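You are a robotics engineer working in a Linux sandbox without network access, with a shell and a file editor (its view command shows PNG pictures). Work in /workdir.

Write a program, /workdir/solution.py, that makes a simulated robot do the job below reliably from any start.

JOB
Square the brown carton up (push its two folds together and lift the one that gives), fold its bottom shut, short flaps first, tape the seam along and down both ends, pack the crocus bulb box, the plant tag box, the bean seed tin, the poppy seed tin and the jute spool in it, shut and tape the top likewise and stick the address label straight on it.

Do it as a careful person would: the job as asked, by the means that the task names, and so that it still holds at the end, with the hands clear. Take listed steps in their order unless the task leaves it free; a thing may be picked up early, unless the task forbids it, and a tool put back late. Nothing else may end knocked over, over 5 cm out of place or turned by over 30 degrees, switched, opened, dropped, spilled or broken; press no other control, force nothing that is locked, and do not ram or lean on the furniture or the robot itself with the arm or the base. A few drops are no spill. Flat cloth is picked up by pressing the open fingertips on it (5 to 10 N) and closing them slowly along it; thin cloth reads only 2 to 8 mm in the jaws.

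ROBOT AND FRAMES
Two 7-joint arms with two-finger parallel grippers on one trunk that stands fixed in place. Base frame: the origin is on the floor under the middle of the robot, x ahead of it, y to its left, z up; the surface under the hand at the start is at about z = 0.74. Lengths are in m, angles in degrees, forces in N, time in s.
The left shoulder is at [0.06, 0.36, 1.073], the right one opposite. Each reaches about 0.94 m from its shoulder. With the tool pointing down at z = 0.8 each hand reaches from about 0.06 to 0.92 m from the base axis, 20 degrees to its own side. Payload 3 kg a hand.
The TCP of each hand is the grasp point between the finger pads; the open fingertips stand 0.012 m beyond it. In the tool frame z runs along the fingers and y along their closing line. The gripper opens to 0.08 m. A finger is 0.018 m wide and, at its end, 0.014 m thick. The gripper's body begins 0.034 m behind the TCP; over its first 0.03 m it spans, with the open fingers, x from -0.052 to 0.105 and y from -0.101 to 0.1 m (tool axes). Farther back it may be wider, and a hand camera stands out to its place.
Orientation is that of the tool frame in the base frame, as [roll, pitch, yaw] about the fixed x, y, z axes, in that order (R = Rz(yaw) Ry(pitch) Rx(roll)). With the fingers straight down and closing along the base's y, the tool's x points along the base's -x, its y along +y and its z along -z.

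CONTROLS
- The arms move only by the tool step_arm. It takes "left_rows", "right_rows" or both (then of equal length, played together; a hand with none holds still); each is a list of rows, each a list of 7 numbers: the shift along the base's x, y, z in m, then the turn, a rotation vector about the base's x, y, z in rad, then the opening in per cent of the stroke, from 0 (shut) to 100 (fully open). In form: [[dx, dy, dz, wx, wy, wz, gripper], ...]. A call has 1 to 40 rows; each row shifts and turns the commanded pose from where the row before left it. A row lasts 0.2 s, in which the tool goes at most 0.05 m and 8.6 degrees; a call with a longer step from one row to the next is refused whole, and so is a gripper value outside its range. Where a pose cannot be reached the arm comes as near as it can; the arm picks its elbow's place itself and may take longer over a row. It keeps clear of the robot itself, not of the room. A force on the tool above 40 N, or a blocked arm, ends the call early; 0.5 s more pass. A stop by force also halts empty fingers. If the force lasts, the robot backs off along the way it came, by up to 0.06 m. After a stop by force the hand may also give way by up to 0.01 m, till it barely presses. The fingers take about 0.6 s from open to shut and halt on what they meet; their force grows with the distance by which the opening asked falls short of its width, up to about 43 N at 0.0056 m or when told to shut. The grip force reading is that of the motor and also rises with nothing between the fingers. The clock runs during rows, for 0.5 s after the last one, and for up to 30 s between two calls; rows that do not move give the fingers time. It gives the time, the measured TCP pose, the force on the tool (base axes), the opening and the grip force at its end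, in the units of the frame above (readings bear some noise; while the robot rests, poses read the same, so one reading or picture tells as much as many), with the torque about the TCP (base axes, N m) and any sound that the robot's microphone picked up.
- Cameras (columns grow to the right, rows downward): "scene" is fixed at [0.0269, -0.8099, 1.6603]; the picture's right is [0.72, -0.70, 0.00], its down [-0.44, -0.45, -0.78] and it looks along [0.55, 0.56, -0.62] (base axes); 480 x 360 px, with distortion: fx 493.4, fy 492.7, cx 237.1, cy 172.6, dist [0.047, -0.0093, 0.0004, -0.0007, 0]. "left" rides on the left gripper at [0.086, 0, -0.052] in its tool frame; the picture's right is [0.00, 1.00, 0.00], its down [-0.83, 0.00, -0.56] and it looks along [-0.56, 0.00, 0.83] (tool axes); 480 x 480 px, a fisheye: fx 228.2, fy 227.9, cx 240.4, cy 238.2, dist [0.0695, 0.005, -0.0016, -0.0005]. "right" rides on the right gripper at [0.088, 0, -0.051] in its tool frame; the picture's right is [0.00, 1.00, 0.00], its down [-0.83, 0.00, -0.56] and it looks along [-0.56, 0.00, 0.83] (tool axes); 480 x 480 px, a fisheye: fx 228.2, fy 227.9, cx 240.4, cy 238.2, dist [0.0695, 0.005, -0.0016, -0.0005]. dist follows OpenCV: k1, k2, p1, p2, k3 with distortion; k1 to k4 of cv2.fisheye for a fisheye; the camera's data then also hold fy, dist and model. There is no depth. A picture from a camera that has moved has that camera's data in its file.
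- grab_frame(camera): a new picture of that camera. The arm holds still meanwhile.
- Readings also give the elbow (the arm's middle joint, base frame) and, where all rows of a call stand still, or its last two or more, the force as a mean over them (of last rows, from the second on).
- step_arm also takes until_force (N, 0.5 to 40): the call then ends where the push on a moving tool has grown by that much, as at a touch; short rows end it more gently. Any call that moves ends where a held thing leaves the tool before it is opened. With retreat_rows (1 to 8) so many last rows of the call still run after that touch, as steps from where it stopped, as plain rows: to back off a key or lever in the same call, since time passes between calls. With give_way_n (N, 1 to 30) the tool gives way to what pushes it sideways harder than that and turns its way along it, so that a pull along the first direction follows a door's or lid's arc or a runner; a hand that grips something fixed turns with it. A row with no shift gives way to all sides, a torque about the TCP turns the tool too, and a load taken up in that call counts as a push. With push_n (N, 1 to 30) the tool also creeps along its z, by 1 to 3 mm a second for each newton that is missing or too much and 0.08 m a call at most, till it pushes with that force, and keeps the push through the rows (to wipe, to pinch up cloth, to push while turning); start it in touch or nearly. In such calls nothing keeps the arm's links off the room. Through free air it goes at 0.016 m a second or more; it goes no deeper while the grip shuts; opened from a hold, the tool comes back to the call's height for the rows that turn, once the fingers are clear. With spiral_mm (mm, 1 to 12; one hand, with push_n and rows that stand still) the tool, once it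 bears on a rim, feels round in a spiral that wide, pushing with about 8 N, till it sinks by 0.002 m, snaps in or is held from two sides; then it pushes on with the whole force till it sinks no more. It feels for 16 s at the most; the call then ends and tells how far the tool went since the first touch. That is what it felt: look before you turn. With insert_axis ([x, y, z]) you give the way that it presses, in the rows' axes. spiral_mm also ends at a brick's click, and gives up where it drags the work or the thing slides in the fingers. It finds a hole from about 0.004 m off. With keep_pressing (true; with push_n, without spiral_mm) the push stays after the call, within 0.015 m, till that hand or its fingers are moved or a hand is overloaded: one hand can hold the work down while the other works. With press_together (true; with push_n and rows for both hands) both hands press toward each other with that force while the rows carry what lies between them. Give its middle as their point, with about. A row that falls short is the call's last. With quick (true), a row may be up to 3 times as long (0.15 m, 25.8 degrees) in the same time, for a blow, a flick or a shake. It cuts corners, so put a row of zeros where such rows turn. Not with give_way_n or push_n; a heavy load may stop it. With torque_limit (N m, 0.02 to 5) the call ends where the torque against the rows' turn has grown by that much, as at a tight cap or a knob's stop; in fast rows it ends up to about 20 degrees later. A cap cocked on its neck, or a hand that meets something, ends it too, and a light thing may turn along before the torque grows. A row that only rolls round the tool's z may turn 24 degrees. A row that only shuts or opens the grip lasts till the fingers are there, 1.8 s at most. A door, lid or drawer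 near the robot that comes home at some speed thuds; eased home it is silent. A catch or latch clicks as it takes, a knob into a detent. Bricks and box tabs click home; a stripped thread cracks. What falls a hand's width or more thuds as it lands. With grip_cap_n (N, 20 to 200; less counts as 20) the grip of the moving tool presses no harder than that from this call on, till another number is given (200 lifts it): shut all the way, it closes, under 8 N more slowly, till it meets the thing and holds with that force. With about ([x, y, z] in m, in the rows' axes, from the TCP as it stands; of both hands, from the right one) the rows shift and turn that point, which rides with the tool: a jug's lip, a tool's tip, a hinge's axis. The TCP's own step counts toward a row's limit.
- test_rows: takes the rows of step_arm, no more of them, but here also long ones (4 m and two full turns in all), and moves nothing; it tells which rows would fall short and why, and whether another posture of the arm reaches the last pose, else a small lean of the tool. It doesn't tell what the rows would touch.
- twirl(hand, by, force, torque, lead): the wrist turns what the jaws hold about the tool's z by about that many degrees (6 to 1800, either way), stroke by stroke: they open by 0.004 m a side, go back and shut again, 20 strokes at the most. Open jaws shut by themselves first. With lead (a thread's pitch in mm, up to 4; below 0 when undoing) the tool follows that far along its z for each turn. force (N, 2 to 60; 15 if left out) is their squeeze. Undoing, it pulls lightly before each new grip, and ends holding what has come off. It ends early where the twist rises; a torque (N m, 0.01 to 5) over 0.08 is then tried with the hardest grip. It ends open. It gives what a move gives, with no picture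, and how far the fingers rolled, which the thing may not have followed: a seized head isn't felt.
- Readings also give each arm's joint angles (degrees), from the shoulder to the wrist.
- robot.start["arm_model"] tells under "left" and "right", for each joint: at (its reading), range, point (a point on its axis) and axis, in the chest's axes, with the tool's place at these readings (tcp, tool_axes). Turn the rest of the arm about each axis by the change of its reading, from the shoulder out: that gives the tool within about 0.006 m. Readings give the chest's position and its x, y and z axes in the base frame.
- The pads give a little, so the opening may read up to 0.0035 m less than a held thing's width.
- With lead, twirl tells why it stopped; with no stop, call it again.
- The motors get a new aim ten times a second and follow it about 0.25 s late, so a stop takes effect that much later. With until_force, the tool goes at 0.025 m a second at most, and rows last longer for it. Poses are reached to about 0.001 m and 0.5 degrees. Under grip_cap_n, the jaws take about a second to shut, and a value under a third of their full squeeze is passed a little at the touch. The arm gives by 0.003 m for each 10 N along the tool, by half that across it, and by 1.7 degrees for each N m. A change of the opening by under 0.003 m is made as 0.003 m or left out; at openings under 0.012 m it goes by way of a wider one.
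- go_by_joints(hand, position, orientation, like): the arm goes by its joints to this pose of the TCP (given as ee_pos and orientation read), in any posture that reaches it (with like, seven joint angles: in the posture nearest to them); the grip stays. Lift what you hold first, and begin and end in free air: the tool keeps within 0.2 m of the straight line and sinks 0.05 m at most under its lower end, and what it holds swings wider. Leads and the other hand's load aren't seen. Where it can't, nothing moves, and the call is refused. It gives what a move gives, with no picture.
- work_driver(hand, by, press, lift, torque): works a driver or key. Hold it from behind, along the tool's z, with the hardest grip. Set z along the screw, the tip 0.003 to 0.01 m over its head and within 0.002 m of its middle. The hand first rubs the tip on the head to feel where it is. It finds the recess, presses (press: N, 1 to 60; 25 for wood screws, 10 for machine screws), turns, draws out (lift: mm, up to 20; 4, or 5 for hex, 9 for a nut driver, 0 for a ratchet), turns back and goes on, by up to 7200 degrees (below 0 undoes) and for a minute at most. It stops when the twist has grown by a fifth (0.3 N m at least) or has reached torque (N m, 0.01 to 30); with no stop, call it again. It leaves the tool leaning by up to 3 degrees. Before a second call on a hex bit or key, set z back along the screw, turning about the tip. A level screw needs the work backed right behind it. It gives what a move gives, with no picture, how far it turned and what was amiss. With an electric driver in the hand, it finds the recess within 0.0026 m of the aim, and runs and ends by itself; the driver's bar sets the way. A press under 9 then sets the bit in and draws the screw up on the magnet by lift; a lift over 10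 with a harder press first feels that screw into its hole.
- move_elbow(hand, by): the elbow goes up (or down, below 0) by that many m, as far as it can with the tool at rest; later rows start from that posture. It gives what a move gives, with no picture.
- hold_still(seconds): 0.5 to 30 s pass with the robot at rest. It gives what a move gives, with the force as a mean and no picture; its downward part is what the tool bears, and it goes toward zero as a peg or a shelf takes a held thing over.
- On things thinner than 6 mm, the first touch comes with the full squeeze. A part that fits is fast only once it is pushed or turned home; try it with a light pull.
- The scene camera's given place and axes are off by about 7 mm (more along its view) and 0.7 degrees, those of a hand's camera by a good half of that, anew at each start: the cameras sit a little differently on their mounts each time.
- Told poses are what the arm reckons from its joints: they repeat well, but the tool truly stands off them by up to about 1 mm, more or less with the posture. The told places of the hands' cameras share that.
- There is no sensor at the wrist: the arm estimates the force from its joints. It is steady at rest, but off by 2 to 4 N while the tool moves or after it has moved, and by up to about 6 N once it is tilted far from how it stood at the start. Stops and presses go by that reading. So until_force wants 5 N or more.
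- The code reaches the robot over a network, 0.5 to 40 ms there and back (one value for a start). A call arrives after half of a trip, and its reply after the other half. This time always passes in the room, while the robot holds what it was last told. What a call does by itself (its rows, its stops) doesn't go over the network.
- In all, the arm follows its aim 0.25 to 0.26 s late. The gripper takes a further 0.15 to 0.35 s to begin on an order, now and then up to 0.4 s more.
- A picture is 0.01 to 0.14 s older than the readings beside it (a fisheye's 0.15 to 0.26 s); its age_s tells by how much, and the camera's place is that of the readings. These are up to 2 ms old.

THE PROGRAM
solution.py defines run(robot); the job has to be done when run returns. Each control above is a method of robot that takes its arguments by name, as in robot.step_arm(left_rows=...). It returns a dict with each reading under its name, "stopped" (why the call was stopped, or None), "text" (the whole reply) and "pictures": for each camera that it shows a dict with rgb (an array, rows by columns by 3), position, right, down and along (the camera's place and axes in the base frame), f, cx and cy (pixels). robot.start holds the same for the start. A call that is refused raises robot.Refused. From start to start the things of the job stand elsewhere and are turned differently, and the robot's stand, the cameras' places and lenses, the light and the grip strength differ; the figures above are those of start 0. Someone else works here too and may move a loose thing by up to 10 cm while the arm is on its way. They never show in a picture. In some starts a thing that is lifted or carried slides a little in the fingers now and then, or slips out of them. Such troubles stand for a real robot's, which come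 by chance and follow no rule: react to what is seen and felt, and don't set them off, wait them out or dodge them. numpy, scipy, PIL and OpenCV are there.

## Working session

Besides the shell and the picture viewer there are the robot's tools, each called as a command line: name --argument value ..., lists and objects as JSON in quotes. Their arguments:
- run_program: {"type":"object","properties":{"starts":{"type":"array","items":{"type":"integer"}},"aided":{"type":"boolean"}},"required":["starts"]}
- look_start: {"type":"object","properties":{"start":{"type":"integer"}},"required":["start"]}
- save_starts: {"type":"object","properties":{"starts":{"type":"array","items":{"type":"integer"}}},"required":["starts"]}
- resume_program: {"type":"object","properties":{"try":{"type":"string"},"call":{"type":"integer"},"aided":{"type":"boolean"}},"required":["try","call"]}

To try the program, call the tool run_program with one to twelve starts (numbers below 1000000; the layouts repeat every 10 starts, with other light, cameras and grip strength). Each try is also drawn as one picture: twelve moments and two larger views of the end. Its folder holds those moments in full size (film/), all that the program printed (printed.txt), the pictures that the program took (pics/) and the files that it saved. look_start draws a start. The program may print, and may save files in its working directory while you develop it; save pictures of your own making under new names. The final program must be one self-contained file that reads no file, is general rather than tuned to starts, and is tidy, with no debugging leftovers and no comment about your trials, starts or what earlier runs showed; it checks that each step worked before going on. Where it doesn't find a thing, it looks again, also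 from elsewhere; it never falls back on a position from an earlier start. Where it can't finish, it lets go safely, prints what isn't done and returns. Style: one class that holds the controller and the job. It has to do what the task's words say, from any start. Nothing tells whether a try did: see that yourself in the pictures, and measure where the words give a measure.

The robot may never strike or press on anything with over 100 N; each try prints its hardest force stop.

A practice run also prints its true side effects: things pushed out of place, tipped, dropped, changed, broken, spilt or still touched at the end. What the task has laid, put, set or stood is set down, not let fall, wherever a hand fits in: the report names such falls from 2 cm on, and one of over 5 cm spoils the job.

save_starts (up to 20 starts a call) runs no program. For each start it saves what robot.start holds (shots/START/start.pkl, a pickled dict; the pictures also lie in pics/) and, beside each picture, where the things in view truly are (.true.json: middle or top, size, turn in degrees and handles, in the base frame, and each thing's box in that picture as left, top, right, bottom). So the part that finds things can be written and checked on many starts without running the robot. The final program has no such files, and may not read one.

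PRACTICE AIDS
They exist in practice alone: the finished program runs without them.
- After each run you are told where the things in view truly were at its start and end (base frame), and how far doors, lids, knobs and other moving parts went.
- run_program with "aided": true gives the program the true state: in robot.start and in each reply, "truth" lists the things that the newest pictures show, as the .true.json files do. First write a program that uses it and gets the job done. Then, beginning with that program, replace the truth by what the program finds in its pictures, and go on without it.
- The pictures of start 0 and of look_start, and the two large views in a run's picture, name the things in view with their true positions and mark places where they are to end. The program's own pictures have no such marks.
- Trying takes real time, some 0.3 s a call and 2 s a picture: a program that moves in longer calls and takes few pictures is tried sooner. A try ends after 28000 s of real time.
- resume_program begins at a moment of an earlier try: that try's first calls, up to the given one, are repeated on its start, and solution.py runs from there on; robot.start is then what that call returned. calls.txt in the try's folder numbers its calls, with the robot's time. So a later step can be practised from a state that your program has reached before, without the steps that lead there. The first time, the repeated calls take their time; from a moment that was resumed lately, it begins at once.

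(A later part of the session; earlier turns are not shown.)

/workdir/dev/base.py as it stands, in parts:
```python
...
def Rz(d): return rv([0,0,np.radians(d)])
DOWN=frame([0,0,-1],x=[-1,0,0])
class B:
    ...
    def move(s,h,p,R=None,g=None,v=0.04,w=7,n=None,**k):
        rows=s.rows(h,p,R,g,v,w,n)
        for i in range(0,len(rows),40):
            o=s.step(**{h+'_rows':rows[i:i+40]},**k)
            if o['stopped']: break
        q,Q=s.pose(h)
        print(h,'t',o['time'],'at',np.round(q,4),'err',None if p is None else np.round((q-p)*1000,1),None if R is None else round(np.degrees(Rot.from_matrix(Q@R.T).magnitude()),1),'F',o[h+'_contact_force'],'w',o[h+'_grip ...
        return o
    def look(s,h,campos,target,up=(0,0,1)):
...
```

```bash
cd /workdir; ls -R runs/003_start0; head -c 3500 runs/003_start0/printed.txt; cat runs/003_start0/calls.txt; grep -E "^(left|right) t" runs/003_start0/printed.txt
```

```text
runs/003_start0:
calls.txt
film
film.png
pics
printed.txt
solution.py

runs/003_start0/film:
00_0s.png
01_0s.png
02_6s.png
03_6s.png
04_6s.png
05_11s.png
06_11s.png
07_13s.png
08_13s.png
09_13s.png
10_13s.png
11_13s.png

runs/003_start0/pics:
000_left.json
000_left.png
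000_right.json
000_right.png
000_scene.json
000_scene.png
005_left.json
005_left.png
007_left.json
007_left.png
010_right.json
010_right.png
013_right.json
013_right.png
014_scene.json
014_scene.png
left t 1.0 at [0.5993 0.2701 1.0503] err [-0.7  0.1  0.3] None F [0.0, 1.8, -0.4] w 0.08 None [5.8, 1.0, 3.7, 120.5, -0.1, 58.5, 9.5]
time: 1.0
left_ee_pos: [0.5993, 0.2701, 1.0503]
left_orientation: [180.0, 0.0, -180.0]
left_contact_force: [0.0, 1.8, -0.4]
left_torque: [-0.34, -0.04, -0.09]
left_grip_width: 0.08
left_finger_force: 0.1
left_joint angles: [5.8, 1.0, 3.7, 120.5, -0.1, 58.5, 9.5]
left_elbow: [0.1471, 0.3461, 1.3879]
right_ee_pos: [0.5781, -0.1726, 1.0808]
right_orientation: [180.0, 0.0, 179.9]
right_contact_force: [0.4, -0.8, -0.8]
right_torque: [0.16, 0.05, 0.06]
right_grip_width: 0.08
right_finger_force: 0.1
right_joint angles: [15.9, 0.1, 4.0, 116.9, 0.0, 63.0, 20.0]
right_elbow: [0.138, -0.332, 1.3892]
left joints allow a turn about the tool's z of: [210.0, -100.0]
chest position: [0.0002, 0.0001, 1.0729]
chest axes: [[1.0, 0.0, -0.0002], [0.0, 1.0, 0.0], [0.0002, 0.0, 1.0]]
dict_keys(['stopped', 'text', 'time', 'left_ee_pos', 'left_orientation', 'left_contact_force', 'left_torque', 'left_grip_width', 'left_finger_force', 'left_joint angles', 'left_elbow', 'right_ee_pos', 'right_orientation', 'right_contact_force', 'right_torque', 'right_grip_width', 'right_finger_force', 'right_joint angles', 'right_elbow', "left joints allow a turn about the tool's z of", 'chest position', 'chest axes', 'truth', 'pictures'])
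dict_keys([])
{'name': 'brown carton', 'centre': [0.654, -0.068, 0.742], 'size': [0.22, 0.101, 0.004], 'yaw': -94.0, 'tilt': 0, 'foot_top_z': [0.74, 0.743]}
{'name': 'crocus bulb box', 'centre': [0.714, 0.325, 0.76], 'size': [0.07, 0.05, 0.04], 'yaw': -13.0, 'tilt': 0, 'foot_top_z': [0.74, 0.78]}
{'name': 'brown carton inside', 'top': [0.61, -0.065, 0.818], 'size': [0.208, 0.138], 'yaw': -94.0}
{'name': 'plant tag box', 'centre': [0.835, 0.181, 0.752], 'size': [0.085, 0.036, 0.024], 'yaw': -32.0, 'tilt': 0, 'foot_top_z': [0.74, 0.764]}
{'name': 'bean seed tin', 'centre': [0.621, 0.165, 0.756], 'size': [0.05, 0.05, 0.032], 'yaw': -88.0, 'tilt': 0, 'foot_top_z': [0.74, 0.772]}
{'name': 'poppy seed tin', 'centre': [0.894, 0.074, 0.754], 'size': [0.044, 0.044, 0.028], 'yaw': -84.0, 'tilt': 0, 'foot_top_z': [0.74, 0.768]}
{'name': 'jute spool', 'centre': [0.742, 0.123, 0.76], 'size': [0.044, 0.044, 0.04], 'yaw': 45.0, 'tilt': 0, 'foot_top_z': [0.74, 0.78]}
{'name': 'address label', 'centre': [0.91, -0.312, 0.815], 'size': [0.076, 0.114, 0.0], 'yaw': -73.0, 'tilt': 0, 'foot_top_z': [0.814, 0.816]}
{'name': 'brown carton back bottom flap', 'centre': [0.554, -0.211, 0.751], 'handles': [[0.522, -0.244, 0.751]], 'moves': 'turns', 'axis': [-0.08, -1.0, 0.0], 'pivot': [0.592, -0.214, 0.751], 'now': 0.0, 'shut_open': [90.0, 0.0]}
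{'name': 'brown carton back wall', 'centre': [0.643, -0.218, 0.751], 'moves': 'turns', 'axis': [-1.0, 0.08, 0.0], 'pivot': [0.634, -0.327, 0.749], 'now': 178.0, 'shut_open': [90.0, 0.0]}
{'name': 'brown carton right bottom flap', 'centre': [0.555, -0.246, 0.744], 'handles': [[0.527, -0.22, 0.744]], 'moves': 'turns', 'axis': [0.08, 1.0, -0.03], 'pivot': [0.593, -0.249, 0.744], 'now': -0.0, 'shut_open': [90.0, 0.0]}
{'name': 'brown carton right wall', 'centre': [0.64, -0.253, 0.744], 'moves': 'turns', 'axis': [-1.0, 0.08, 0.0], 'pivot': [0.646, -0.178, 0.743], 'now': 2.0, 'shut_open': [90.0, 0.0]}
{'name': 'brown carton front bottom flap', 'centre': [0.565, -0.062, 0.742], 'handles': [[0.538, -0.024, 0.742]], 'moves': 'turns', 'axis': [0.08, 1.0, 0.0], 'pivot': [0.603, -0.064, 0.742], 'now': 0.0, 'shut1 1.0 s step_arm
2 2.9 s step_arm
3 6.0 s step_arm
4 6.0 s grab_frame
5 7.4 s step_arm
6 7.5 s grab_frame
7 9.2 s step_arm
8 11.0 s step_arm
9 11.0 s grab_frame
10 12.9 s step_arm
11 13.0 s grab_frame
12 13.0 s grab_frame
left t 1.0 at [0.5993 0.2701 1.0503] err [-0.7  0.1  0.3] None F [0.0, 1.8, -0.4] w 0.08 None [5.8, 1.0, 3.7, 120.5, -0.1, 58.5, 9.5]
right t 2.9 at [ 0.5499 -0.4498  1.0802] err [-0.1  0.2  0.2] None F [0.4, -0.1, -0.3] w 0.08 None [1.8, -9.0, -11.8, 127.3, -1.9, 61.5, -8.9]
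left t 6.0 at [0.8213 0.0314 1.0737] err [-0.   1.4  0.4] 0.3 F [1.5, 2.9, 1.5] w 0.08 None [23.6, 38.9, 2.0, 71.7, -22.4, 41.1, 38.1]
left t 7.4 at [0.8804 0.0314 1.0708] err [-0.9  1.4 -0.8] 0.5 F [-0.8, 0.9, 0.4] w 0.08 None [23.5, 65.4, 1.7, 25.4, -15.5, 60.7, 27.8]
left t 9.2 at [0.8663 0.0406 1.0705] err [ 266.3 -229.4   20.5] 30.0 F [0.9, 1.3, 1.4] w 0.08 None [23.2, 75.8, 12.4, 5.7, -24.8, 71.4, 25.5]
right t 11.0 at [ 0.6936 -0.5198  0.9105] err [-0.1  0.2  0. ] 0.3 F [1.1, -0.1, 0.4] w 0.08 None [-3.6, 35.9, -12.1, 89.6, 4.5, 67.6, -16.5]
right t 12.9 at [ 0.8413 -0.3253  0.9363] err [-0.2 -0.1 -0.3] 0.2 F [0.2, -0.3, 1.4] w 0.08 None [4.3, 48.7, -4.6, 66.3, 10.9, 60.0, -3.3]
```

```bash
cd /workdir; cat > dev/vis.py <<'EOF'
import numpy as np, cv2, json, sys, glob, os
def load(path):
    d=json.load(open(path[:-4]+'.json')); d={k:(np.array(v) if isinstance(v,list) else v) for k,v in d.items()}
    d['rgb']=cv2.imread(path)[:,:,::-1].copy(); return d
def proj(c,P):
    P=np.asarray(P,float); Q=P-c['position']
    x,y,z=Q@c['right'],Q@c['down'],Q@c['along']
    k=c['dist']
    if c['model']=='fisheye':
        r=np.hypot(x,y); t=np.arctan2(r,z); t2=t*t
        s=t*(1+t2*(k[0]+t2*(k[1]+t2*(k[2]+t2*k[3]))))/np.maximum(r,1e-12)
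        u,v=x*s,y*s
    else:
        a,b=x/z,y/z; r2=a*a+b*b; f=1+r2*(k[0]+r2*(k[1]+r2*k[4]))
        u=a*f+2*k[2]*a*b+k[3]*(r2+2*a*a); v=b*f+k[2]*(r2+2*b*b)+2*k[3]*a*b
    return np.stack([c['f']*u+c['cx'],c['fy']*v+c['cy']],-1)
def ray(c,uv):
    uv=np.asarray(uv,float); a=(uv[...,0]-c['cx'])/c['f']; b=(uv[...,1]-c['cy'])/c['fy']; k=c['dist']
    if c['model']=='fisheye':
        d=np.hypot(a,b); t=d.copy()
        for _ in range(20):
            t2=t*t; t=d/(1+t2*(k[0]+t2*(k[1]+t2*(k[2]+t2*k[3]))))
        s=np.sin(t)/np.maximum(d,1e-12); x,y,z=a*s,b*s,np.cos(t)
    else:
        x,y=a.copy(),b.copy()
        for _ in range(20):
            r2=x*x+y*y; f=1+r2*(k[0]+r2*(k[1]+r2*k[4]))
            x,y=(a-2*k[2]*x*y-k[3]*(r2+2*x*x))/f,(b-k[2]*(r2+2*y*y)-2*k[3]*x*y)/f
        z=np.ones_like(x)
    return x[...,None]*c['right']+y[...,None]*c['down']+z[...,None]*c['along']
def onz(c,uv,z):
    d=ray(c,uv); return c['position']+d*((z-c['position'][2])/d[...,2])[...,None]
def ortho(c,o,ex,ey,w,h,res):
    X,Y=np.meshgrid((np.arange(int(w/res))+.5)*res-w/2,(np.arange(int(h/res))+.5)*res-h/2)
    P=np.array(o)+X[...,None]*np.array(ex,float)+Y[...,None]*np.array(ey,float)
    uv=proj(c,P).astype(np.float32)
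    return cv2.remap(c['rgb'],uv[...,0],uv[...,1],cv2.INTER_CUBIC)
def save(n,im,s=1):
    if s!=1: im=cv2.resize(im,None,fx=s,fy=s,interpolation=cv2.INTER_CUBIC if s>1 else cv2.INTER_AREA)
    cv2.imwrite('/workdir/v/'+n+'.png',np.ascontiguousarray(im[:,:,::-1]))
def montage(ims,cols):
    H=max(i.shape[0] for i in ims); W=max(i.shape[1] for i in ims)
    rows=(len(ims)+cols-1)//cols; m=np.zeros((rows*H,cols*W,3),np.uint8)
    for k,i in enumerate(ims):
        m[k//cols*H:k//cols*H+i.shape[0],k%cols*W:k%cols*W+i.shape[1]]=i
    return m
if __name__=='__main__':
    # vis.py run cols scale [filter...]
    run=sorted(glob.glob('/workdir/runs/%s*'%sys.argv[1]))[-1] if sys.argv[1]!='last' else sorted(glob.glob('/workdir/runs/*'),key=os.path.getmtime)[-1]
    fs=[f for f in sorted(glob.glob(run+'/pics/*.png')) if not os.path.basename(f).startswith('000')]
    if len(sys.argv)>4: fs=eval('fs[%s]'%sys.argv[4])
    ims=[]
    for f in fs:
        im=cv2.imread(f)[:,:,::-1].copy(); cv2.putText(im,os.path.basename(f)[:-4],(4,14),0,0.5,(255,255,0),1); ims.append(im)
    print(run,[os.path.basename(f)[:-4] for f in fs])
    save('m',montage(ims,int(sys.argv[2])),float(sys.argv[3]))
EOF
python3 - <<'EOF'
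import sys; sys.path.insert(0,'/workdir/dev')
from vis import *
c=load('/workdir/runs/003_start0/pics/005_left.png')
c2=load('/workdir/runs/003_start0/pics/007_left.png')
save('a',np.hstack([c['rgb'],c2['rgb']]),2)
a=load('/workdir/runs/003_start0/pics/010_right.png');b=load('/workdir/runs/003_start0/pics/013_right.png')
save('b',np.hstack([a['rgb'],b['rgb']]),2)
EOF
```

```text
(no output)
```

View /workdir/v/a.png

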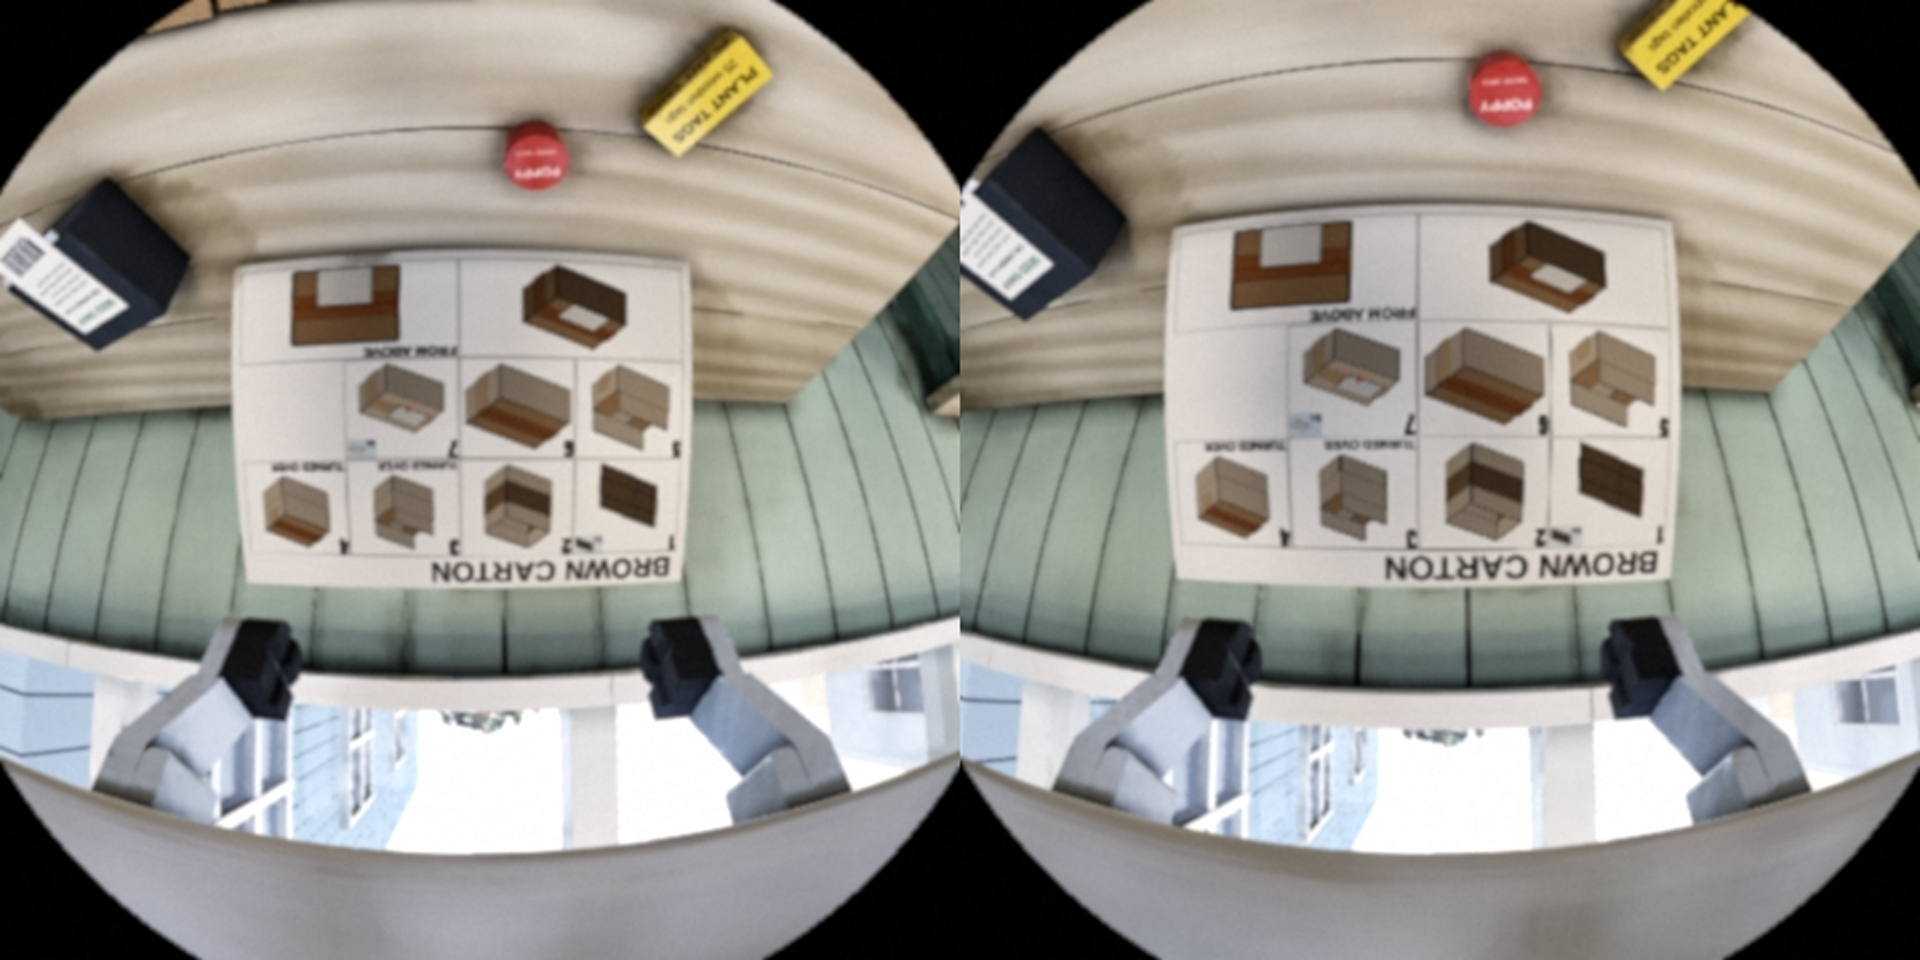

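View /workdir/v/b.png

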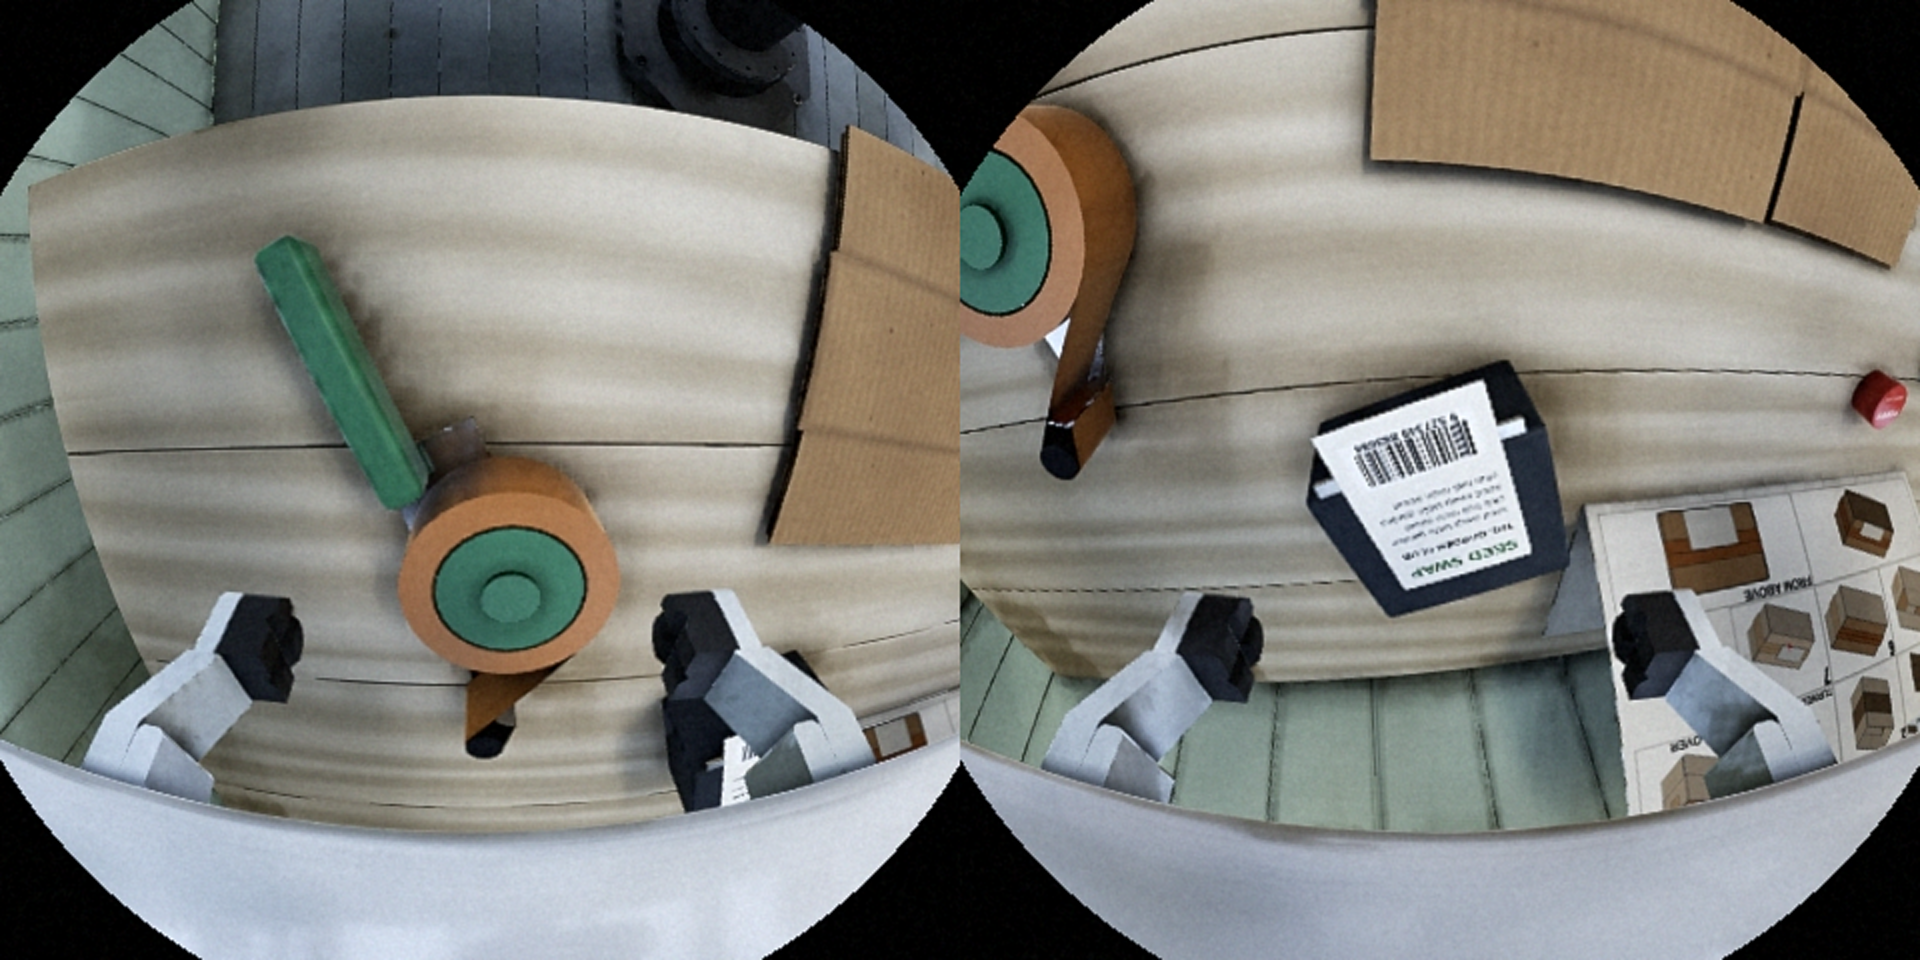

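```bash
cd /workdir; python3 - <<'EOF'
import sys; sys.path.insert(0,'/workdir/dev')
from vis import *
c2=load('/workdir/runs/003_start0/pics/007_left.png')
n=np.array([0.5,0,0.866])
im=ortho(c2,[1.07,0.017,0.873],[0,-1,0],-n,0.46,0.34,0.0003)
save('a',im)
EOF
cat > dev/e1.py <<'EOF'
def run(robot):
    b=B(robot)
    b.move('right',[0.55,-0.45,1.08])
    G=np.array([0.729,-0.527,0.769]); Q=Rz(24)
    def L(c,t):
        return b.look('right',G+Q@np.array(c),G+Q@np.array(t),up=np.cross([0,0,1],Q@(np.array(t)-np.array(c))*[1,1,0]+Q@[1e-3,0,0]))
    L([0.0,0,0.22],[0.0,0,0])
    L([0.10,0.0,0.16],[0.10,0.0,0])
    L([0.11,0.04,0.115],[0.11,0.04,0])
    L([0.05,0.09,0.14],[0.12,0.02,0])
    b.move('right',[0.7,-0.45,0.98],DOWN)
    L([0.06,-0.12,0.12],[0.11,0.0,0])
    L([0.10,-0.14,0.09],[0.10,0.0,0])
    b.move('right',[0.7,-0.55,0.98],DOWN)
    L([-0.07,0.0,0.15],[-0.06,0.0,0])
    L([-0.12,0.08,0.11],[0.0,0.0,0])
    b.move('right',[0.7,-0.45,0.98],DOWN)
    L([0.08,0.16,0.10],[0.11,0.02,0])
    b.move('right',[0.7,-0.45,0.98],DOWN)
EOF
cat dev/base.py dev/e1.py > solution.py
```

```text
(no output)
```

View /workdir/v/a.png

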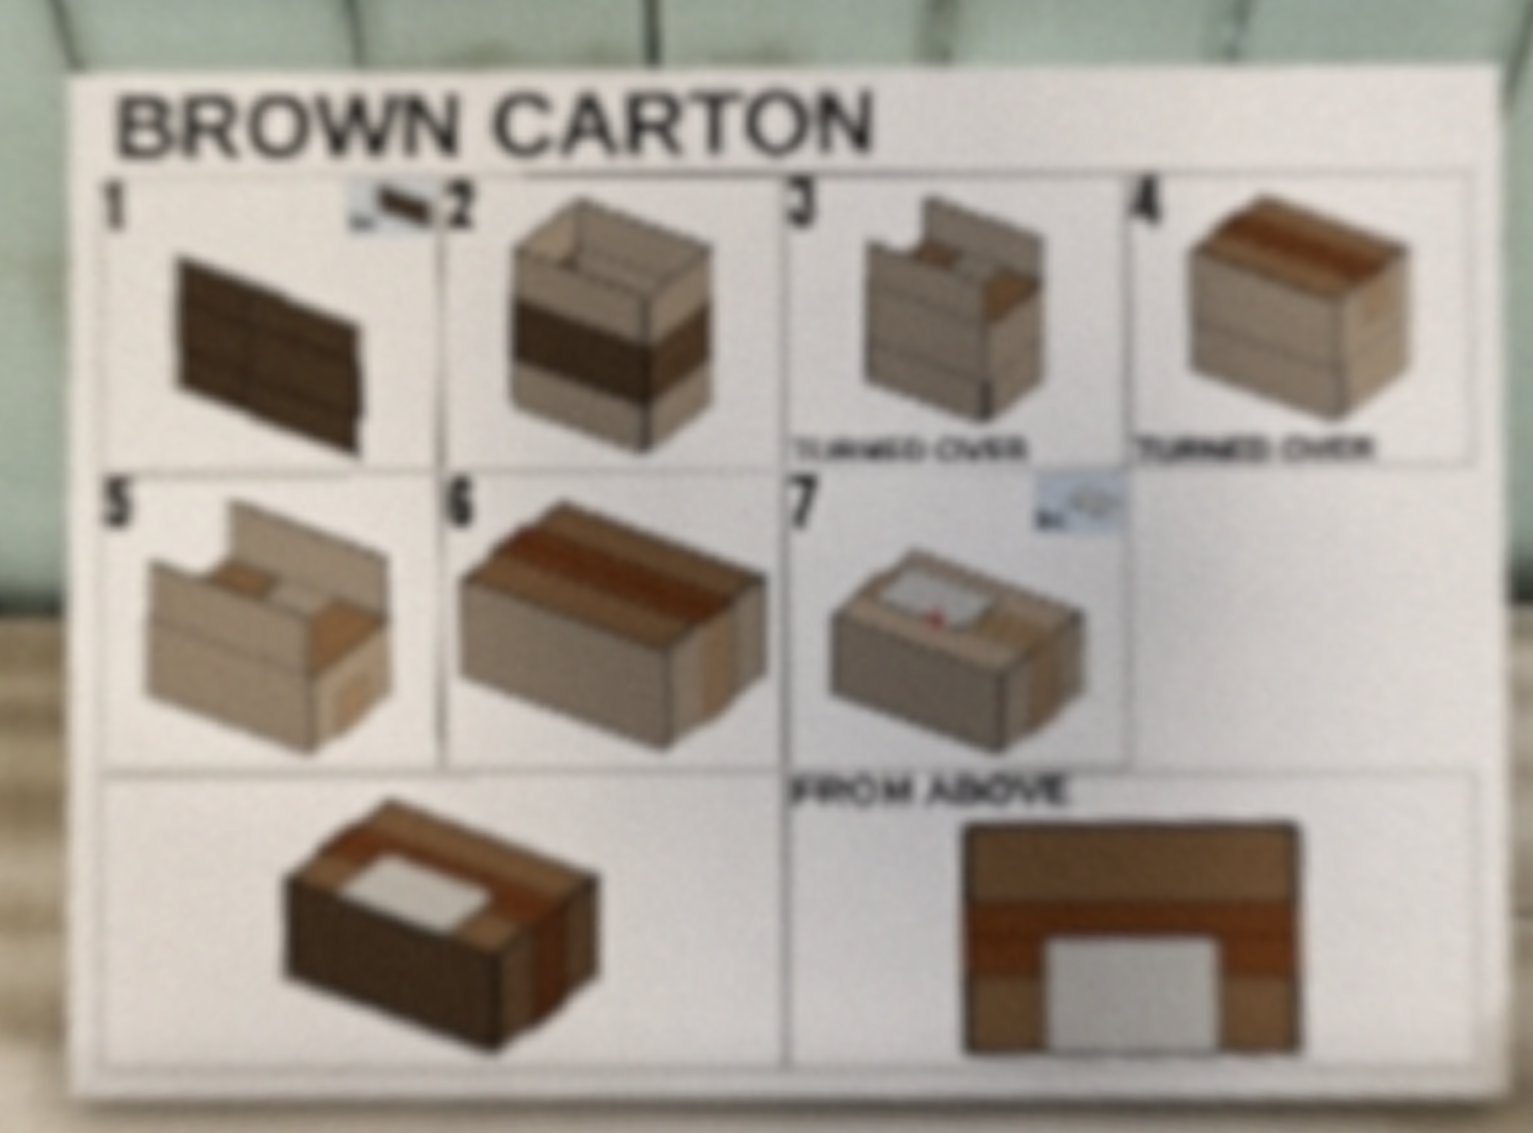

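run_program --starts '[0]'

```text
start 0: the program ran to its end; ended at 40 s after 23 calls; force stops 1, the hardest at 52 N; side effects: none; picture: runs/004_start0/film.png
truly, at the start (base frame, m): brown carton middle [0.654, -0.068, 0.742], turned -94.0 degrees; crocus bulb box middle [0.714, 0.325, 0.76], turned -13.0 degrees; brown carton inside top [0.61, -0.065, 0.818], turned -94.0 degrees; plant tag box middle [0.835, 0.181, 0.752], turned -32.0 degrees; bean seed tin middle [0.621, 0.165, 0.756], turned -88.0 degrees; poppy seed tin middle [0.894, 0.074, 0.754], turned -84.0 degrees; jute spool middle [0.742, 0.123, 0.76], turned 45.0 degrees; address label middle [0.91, -0.312, 0.815], turned -73.0 degrees; brown carton back bottom flap middle [0.554, -0.211, 0.751], turned to 0.0 degrees (shut 90.0, open 0.0); brown carton back wall middle [0.643, -0.218, 0.751], turned to 178.0 degrees (shut 90.0, open 0.0); brown carton right bottom flap middle [0.555, -0.246, 0.744], turned to -0.0 degrees (shut 90.0, open 0.0); brown carton right wall middle [0.64, -0.253, 0.744], turned to 2.0 degrees (shut 90.0, open 0.0); brown carton front bottom flap middle [0.565, -0.062, 0.742], turned to 0.0 degrees (shut 90.0, open 0.0); brown carton left bottom flap middle [0.572, -0.027, 0.748], turned to 0.0 degrees (shut 90.0, open 0.0); brown carton back top flap middle [0.731, -0.224, 0.751], turned to 0.0 degrees (shut 90.0, open 0.0); brown carton left wall middle [0.657, -0.033, 0.748], turned to 2.0 degrees (shut 90.0, open 0.0)
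truly, at the end (base frame, m): brown carton middle [0.654, -0.068, 0.742], turned -94.0 degrees; crocus bulb box middle [0.714, 0.325, 0.76], turned -13.0 degrees; brown carton inside top [0.61, -0.065, 0.818], turned -94.0 degrees; plant tag box middle [0.835, 0.181, 0.752], turned -32.0 degrees; bean seed tin middle [0.621, 0.165, 0.756], turned -88.0 degrees; poppy seed tin middle [0.894, 0.074, 0.754], turned -84.0 degrees; jute spool middle [0.742, 0.123, 0.76], turned 45.0 degrees; address label middle [0.91, -0.312, 0.815], turned -73.0 degrees; green tape gun middle [0.748, -0.552, 0.769], turned 37.0 degrees; brown carton right top flap middle [0.725, -0.259, 0.744], turned to -0.0 degrees (shut 90.0, open 0.0); brown carton right wall middle [0.64, -0.253, 0.744], turned to 2.0 degrees (shut 90.0, open 0.0); brown carton back top flap middle [0.731, -0.224, 0.751], turned to 0.0 degrees (shut 90.0, open 0.0); brown carton back wall middle [0.643, -0.218, 0.751], turned to 178.0 degrees (shut 90.0, open 0.0); brown carton right bottom flap middle [0.555, -0.246, 0.744], turned to -0.0 degrees (shut 90.0, open 0.0); label feeder middle [0.935, -0.305, 0.777], turned -73.0 degrees; brown carton back bottom flap middle [0.554, -0.211, 0.751], turned to 0.0 degrees (shut 90.0, open 0.0)
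truly, parts that move: brown carton back bottom flap turns from 90 (shut) to 0 (open) degrees: 0 at the start, 0 to 0 on the way, 0 at the end; brown carton back wall turns from 90 (shut) to 0 (open) degrees: 178 at the start, 178 to 178 on the way, 178 at the end; brown carton right bottom flap turns from 90 (shut) to 0 (open) degrees: -0 at the start, -0 to -0 on the way, -0 at the end; brown carton right wall turns from 90 (shut) to 0 (open) degrees: 2 at the start, 2 to 2 on the way, 2 at the end; brown carton front bottom flap turns from 90 (shut) to 0 (open) degrees: 0 at the start, 0 to 0 on the way, 0 at the end; brown carton left bottom flap turns from 90 (shut) to 0 (open) degrees: 0 at the start, 0 to 0 on the way, 0 at the end; brown carton back top flap turns from 90 (shut) to 0 (open) degrees: 0 at the start, 0 to 0 on the way, 0 at the end; brown carton left wall turns from 90 (shut) to 0 (open) degrees: 2 at the start, 2 to 2 on the way, 2 at the end
right t 2.0 at [ 0.5496 -0.4494  1.0799] err [-0.4  0.6 -0.1] None F [1.0, -1.5, 1.2] w 0.08 None [1.9, -9.0, -11.8, 127.4, -1.9, 61.5, -8.9]
right t 5.9 at [ 0.7113 -0.4887  0.8972] err [-0.4 -0.6  0.2] 0.3 F [-1.3, 0.6, 0.5] w 0.08 None [1.7, 28.3, -10.6, 111.3, -49.7, 31.7, -79.9]
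right t 7.2 at [ 0.8025 -0.4468  0.8364] err [-0.5  0.6 -0.6] 0.4 F [0.4, 0.0, 1.3] w 0.08 None [3.0, 47.8, -7.1, 86.9, -44.0, 38.6, -81.5]
right t 8.3 at [ 0.7971 -0.4078  0.7937] err [ 1.2 -1.   1.7] 0.7 F [-1.1, -2.2, 5.1] w 0.08 None [6.2, 51.7, -7.5, 86.4, -45.3, 36.9, -75.8]
right t 10.4 at [ 0.802  -0.4032  0.8325] err [-0.7  0.4 -1.3] 0.5 F [0.1, 1.2, -0.7] w 0.08 None [21.2, 52.9, -22.6, 84.9, -43.7, 43.6, -17.2]
right t 13.2 at [ 0.7001 -0.4508  0.9797] err [ 0.1 -0.8 -0.3] 0.4 F [1.8, -0.4, 1.0] w 0.08 None [1.1, 22.3, -10.3, 102.2, 4.6, 55.9, -11.4]
right t 18.5 at [ 0.789  -0.5475  0.8419] err [ 0.6 -1.9 15.1] 1.8 F [-1.1, 0.5, 34.0] w 0.0771 None [-73.0, 88.8, 71.3, 87.9, -33.6, 33.0, -188.8]
right t 19.4 at [ 0.7924 -0.5535  0.8379] err [-14.5   7.3  28.5] 22.9 F [3.1, -0.5, 0.3] w 0.08 stopped in row 2 (right hand): the force on the tool passed its limit at 52 N (the readings are from after the stop); the commanded pose is now the measured one [-72.0, 90.0, 72.4, 84.2, -32.3, 38.3, -191.8]
right t 25.0 at [ 0.6992 -0.5522  0.9826] err [-0.8 -2.2  2.6] 0.4 F [0.1, -1.1, -0.2] w 0.08 None [-13.1, 25.4, -4.1, 96.8, 1.8, 57.8, -17.6]
right t 29.1 at [ 0.653  -0.5137  0.8276] err [-0.3  0.3  0.4] 0.4 F [0.5, 0.8, 0.1] w 0.08 None [0.0, 30.5, -15.0, 120.0, -69.1, 18.6, -59.9]
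right t 31.4 at [ 0.6661 -0.4739  0.8233] err [ 0.1 -0.9  0.1] 0.3 F [0.1, 0.9, 1.4] w 0.08 None [15.0, 33.9, -19.8, 120.0, -112.1, 36.1, 42.9]
right t 34.8 at [ 0.6998 -0.4507  0.981 ] err [-0.2 -0.7  1. ] 0.5 F [-0.1, 0.4, 0.2] w 0.08 None [-11.4, 22.1, 3.8, 101.9, -1.8, 56.4, -7.3]
right t 37.3 at [ 0.8178 -0.3834  0.8204] err [2.  0.6 4.2] 1.0 F [-1.7, 0.3, 8.6] w 0.08 None [17.4, 76.9, -14.6, 42.4, -44.3, 84.1, 8.0]
right t 39.9 at [ 0.6982 -0.451   0.9763] err [-1.8 -1.  -3.7] 0.6 F [1.1, 0.3, 0.2] w 0.08 None [-11.4, 22.1, 3.7, 102.6, -2.0, 55.7, -7.2]
```

```bash
cd /workdir; python3 dev/vis.py 004 3 1.35
```

```text
/workdir/runs/004_start0 ['004_right', '006_right', '008_right', '010_right', '015_right', '017_right', '021_right', '024_right', '028_right']
```

View /workdir/v/m.png

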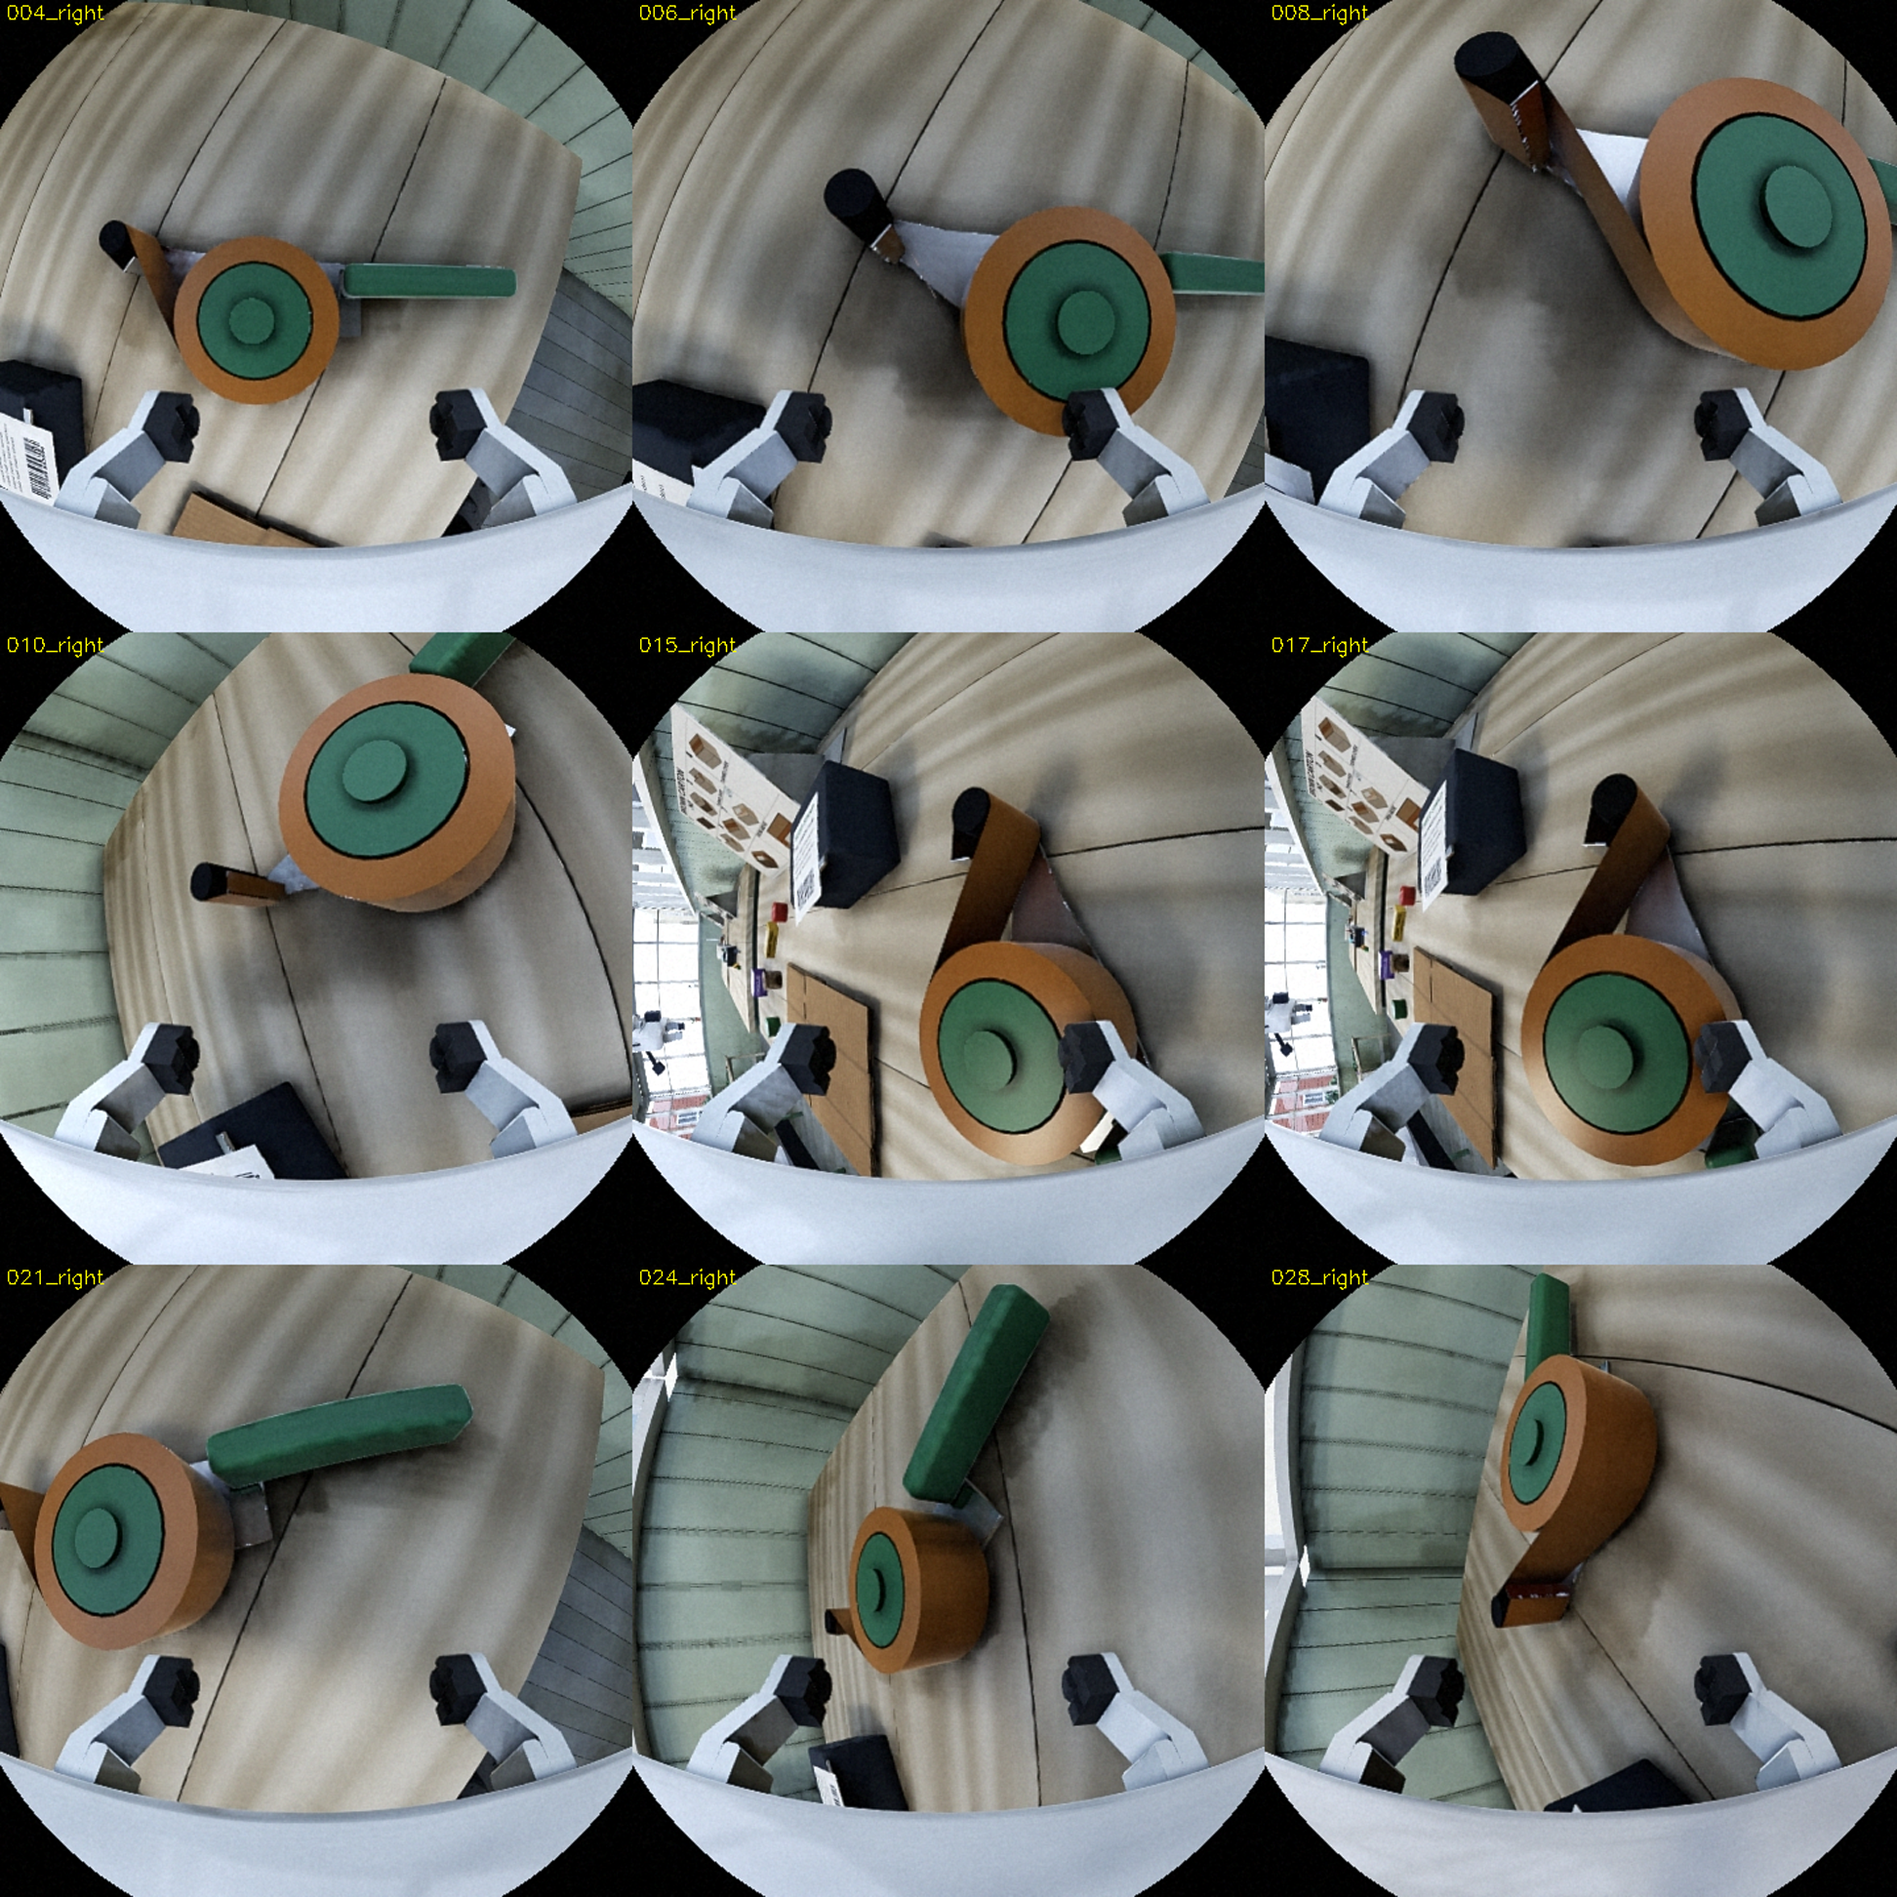

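```bash
cd /workdir; python3 - <<'EOF'
import sys; sys.path.insert(0,'/workdir/dev')
from vis import *
G=np.array([0.729,-0.527,0]); a=np.radians(24); ex=np.array([np.cos(a),np.sin(a),0]); ey=np.array([-np.sin(a),np.cos(a),0])
def grid(im,x0,y0,res,step):
    im=im.copy();H,W=im.shape[:2]
    for x in np.arange(-0.3,0.3,step):
        u=int((x-x0)/res+W/2); cv2.line(im,(u,0),(u,H),(0,255,255),1) if 0<=u<W else None; cv2.putText(im,'%d'%round(x*1000),(u+2,12),0,0.45,(255,255,0),1)
    for y in np.arange(-0.3,0.3,step):
        v=int(-(y-y0)/res+H/2); cv2.line(im,(0,v),(W,v),(0,255,255),1) if 0<=v<H else None; cv2.putText(im,'%d'%round(y*1000),(2,v-2),0,0.45,(255,255,0),1)
    return im
c=load('/workdir/runs/004_start0/pics/004_right.png')
A=grid(ortho(c,G+[0,0,0.793],ex,-ey,0.36,0.16,0.0002),0,0,0.0002,0.02)
ims=[]
for n in ['006','008']:
    c=load('/workdir/runs/004_start0/pics/%s_right.png'%n)
    im=ortho(c,G+ex*0.125-ey*0.03+[0,0,0.794],ex,-ey,0.09,0.08,0.0001)
    im=(255*(im/255.)**0.6).astype(np.uint8)
    ims.append(grid(im,0.125,-0.03,0.0001,0.01))
save('a',np.vstack([A,np.hstack(ims)]))
EOF
```

```text
Traceback (most recent call last):
  File "<stdin>", line 19, in <module>
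ValueError: all the input array dimensions except for the concatenation axis must match exactly, but along dimension 1, the array at index 0 has size 1799 and the array at index 1 has size 1798
```

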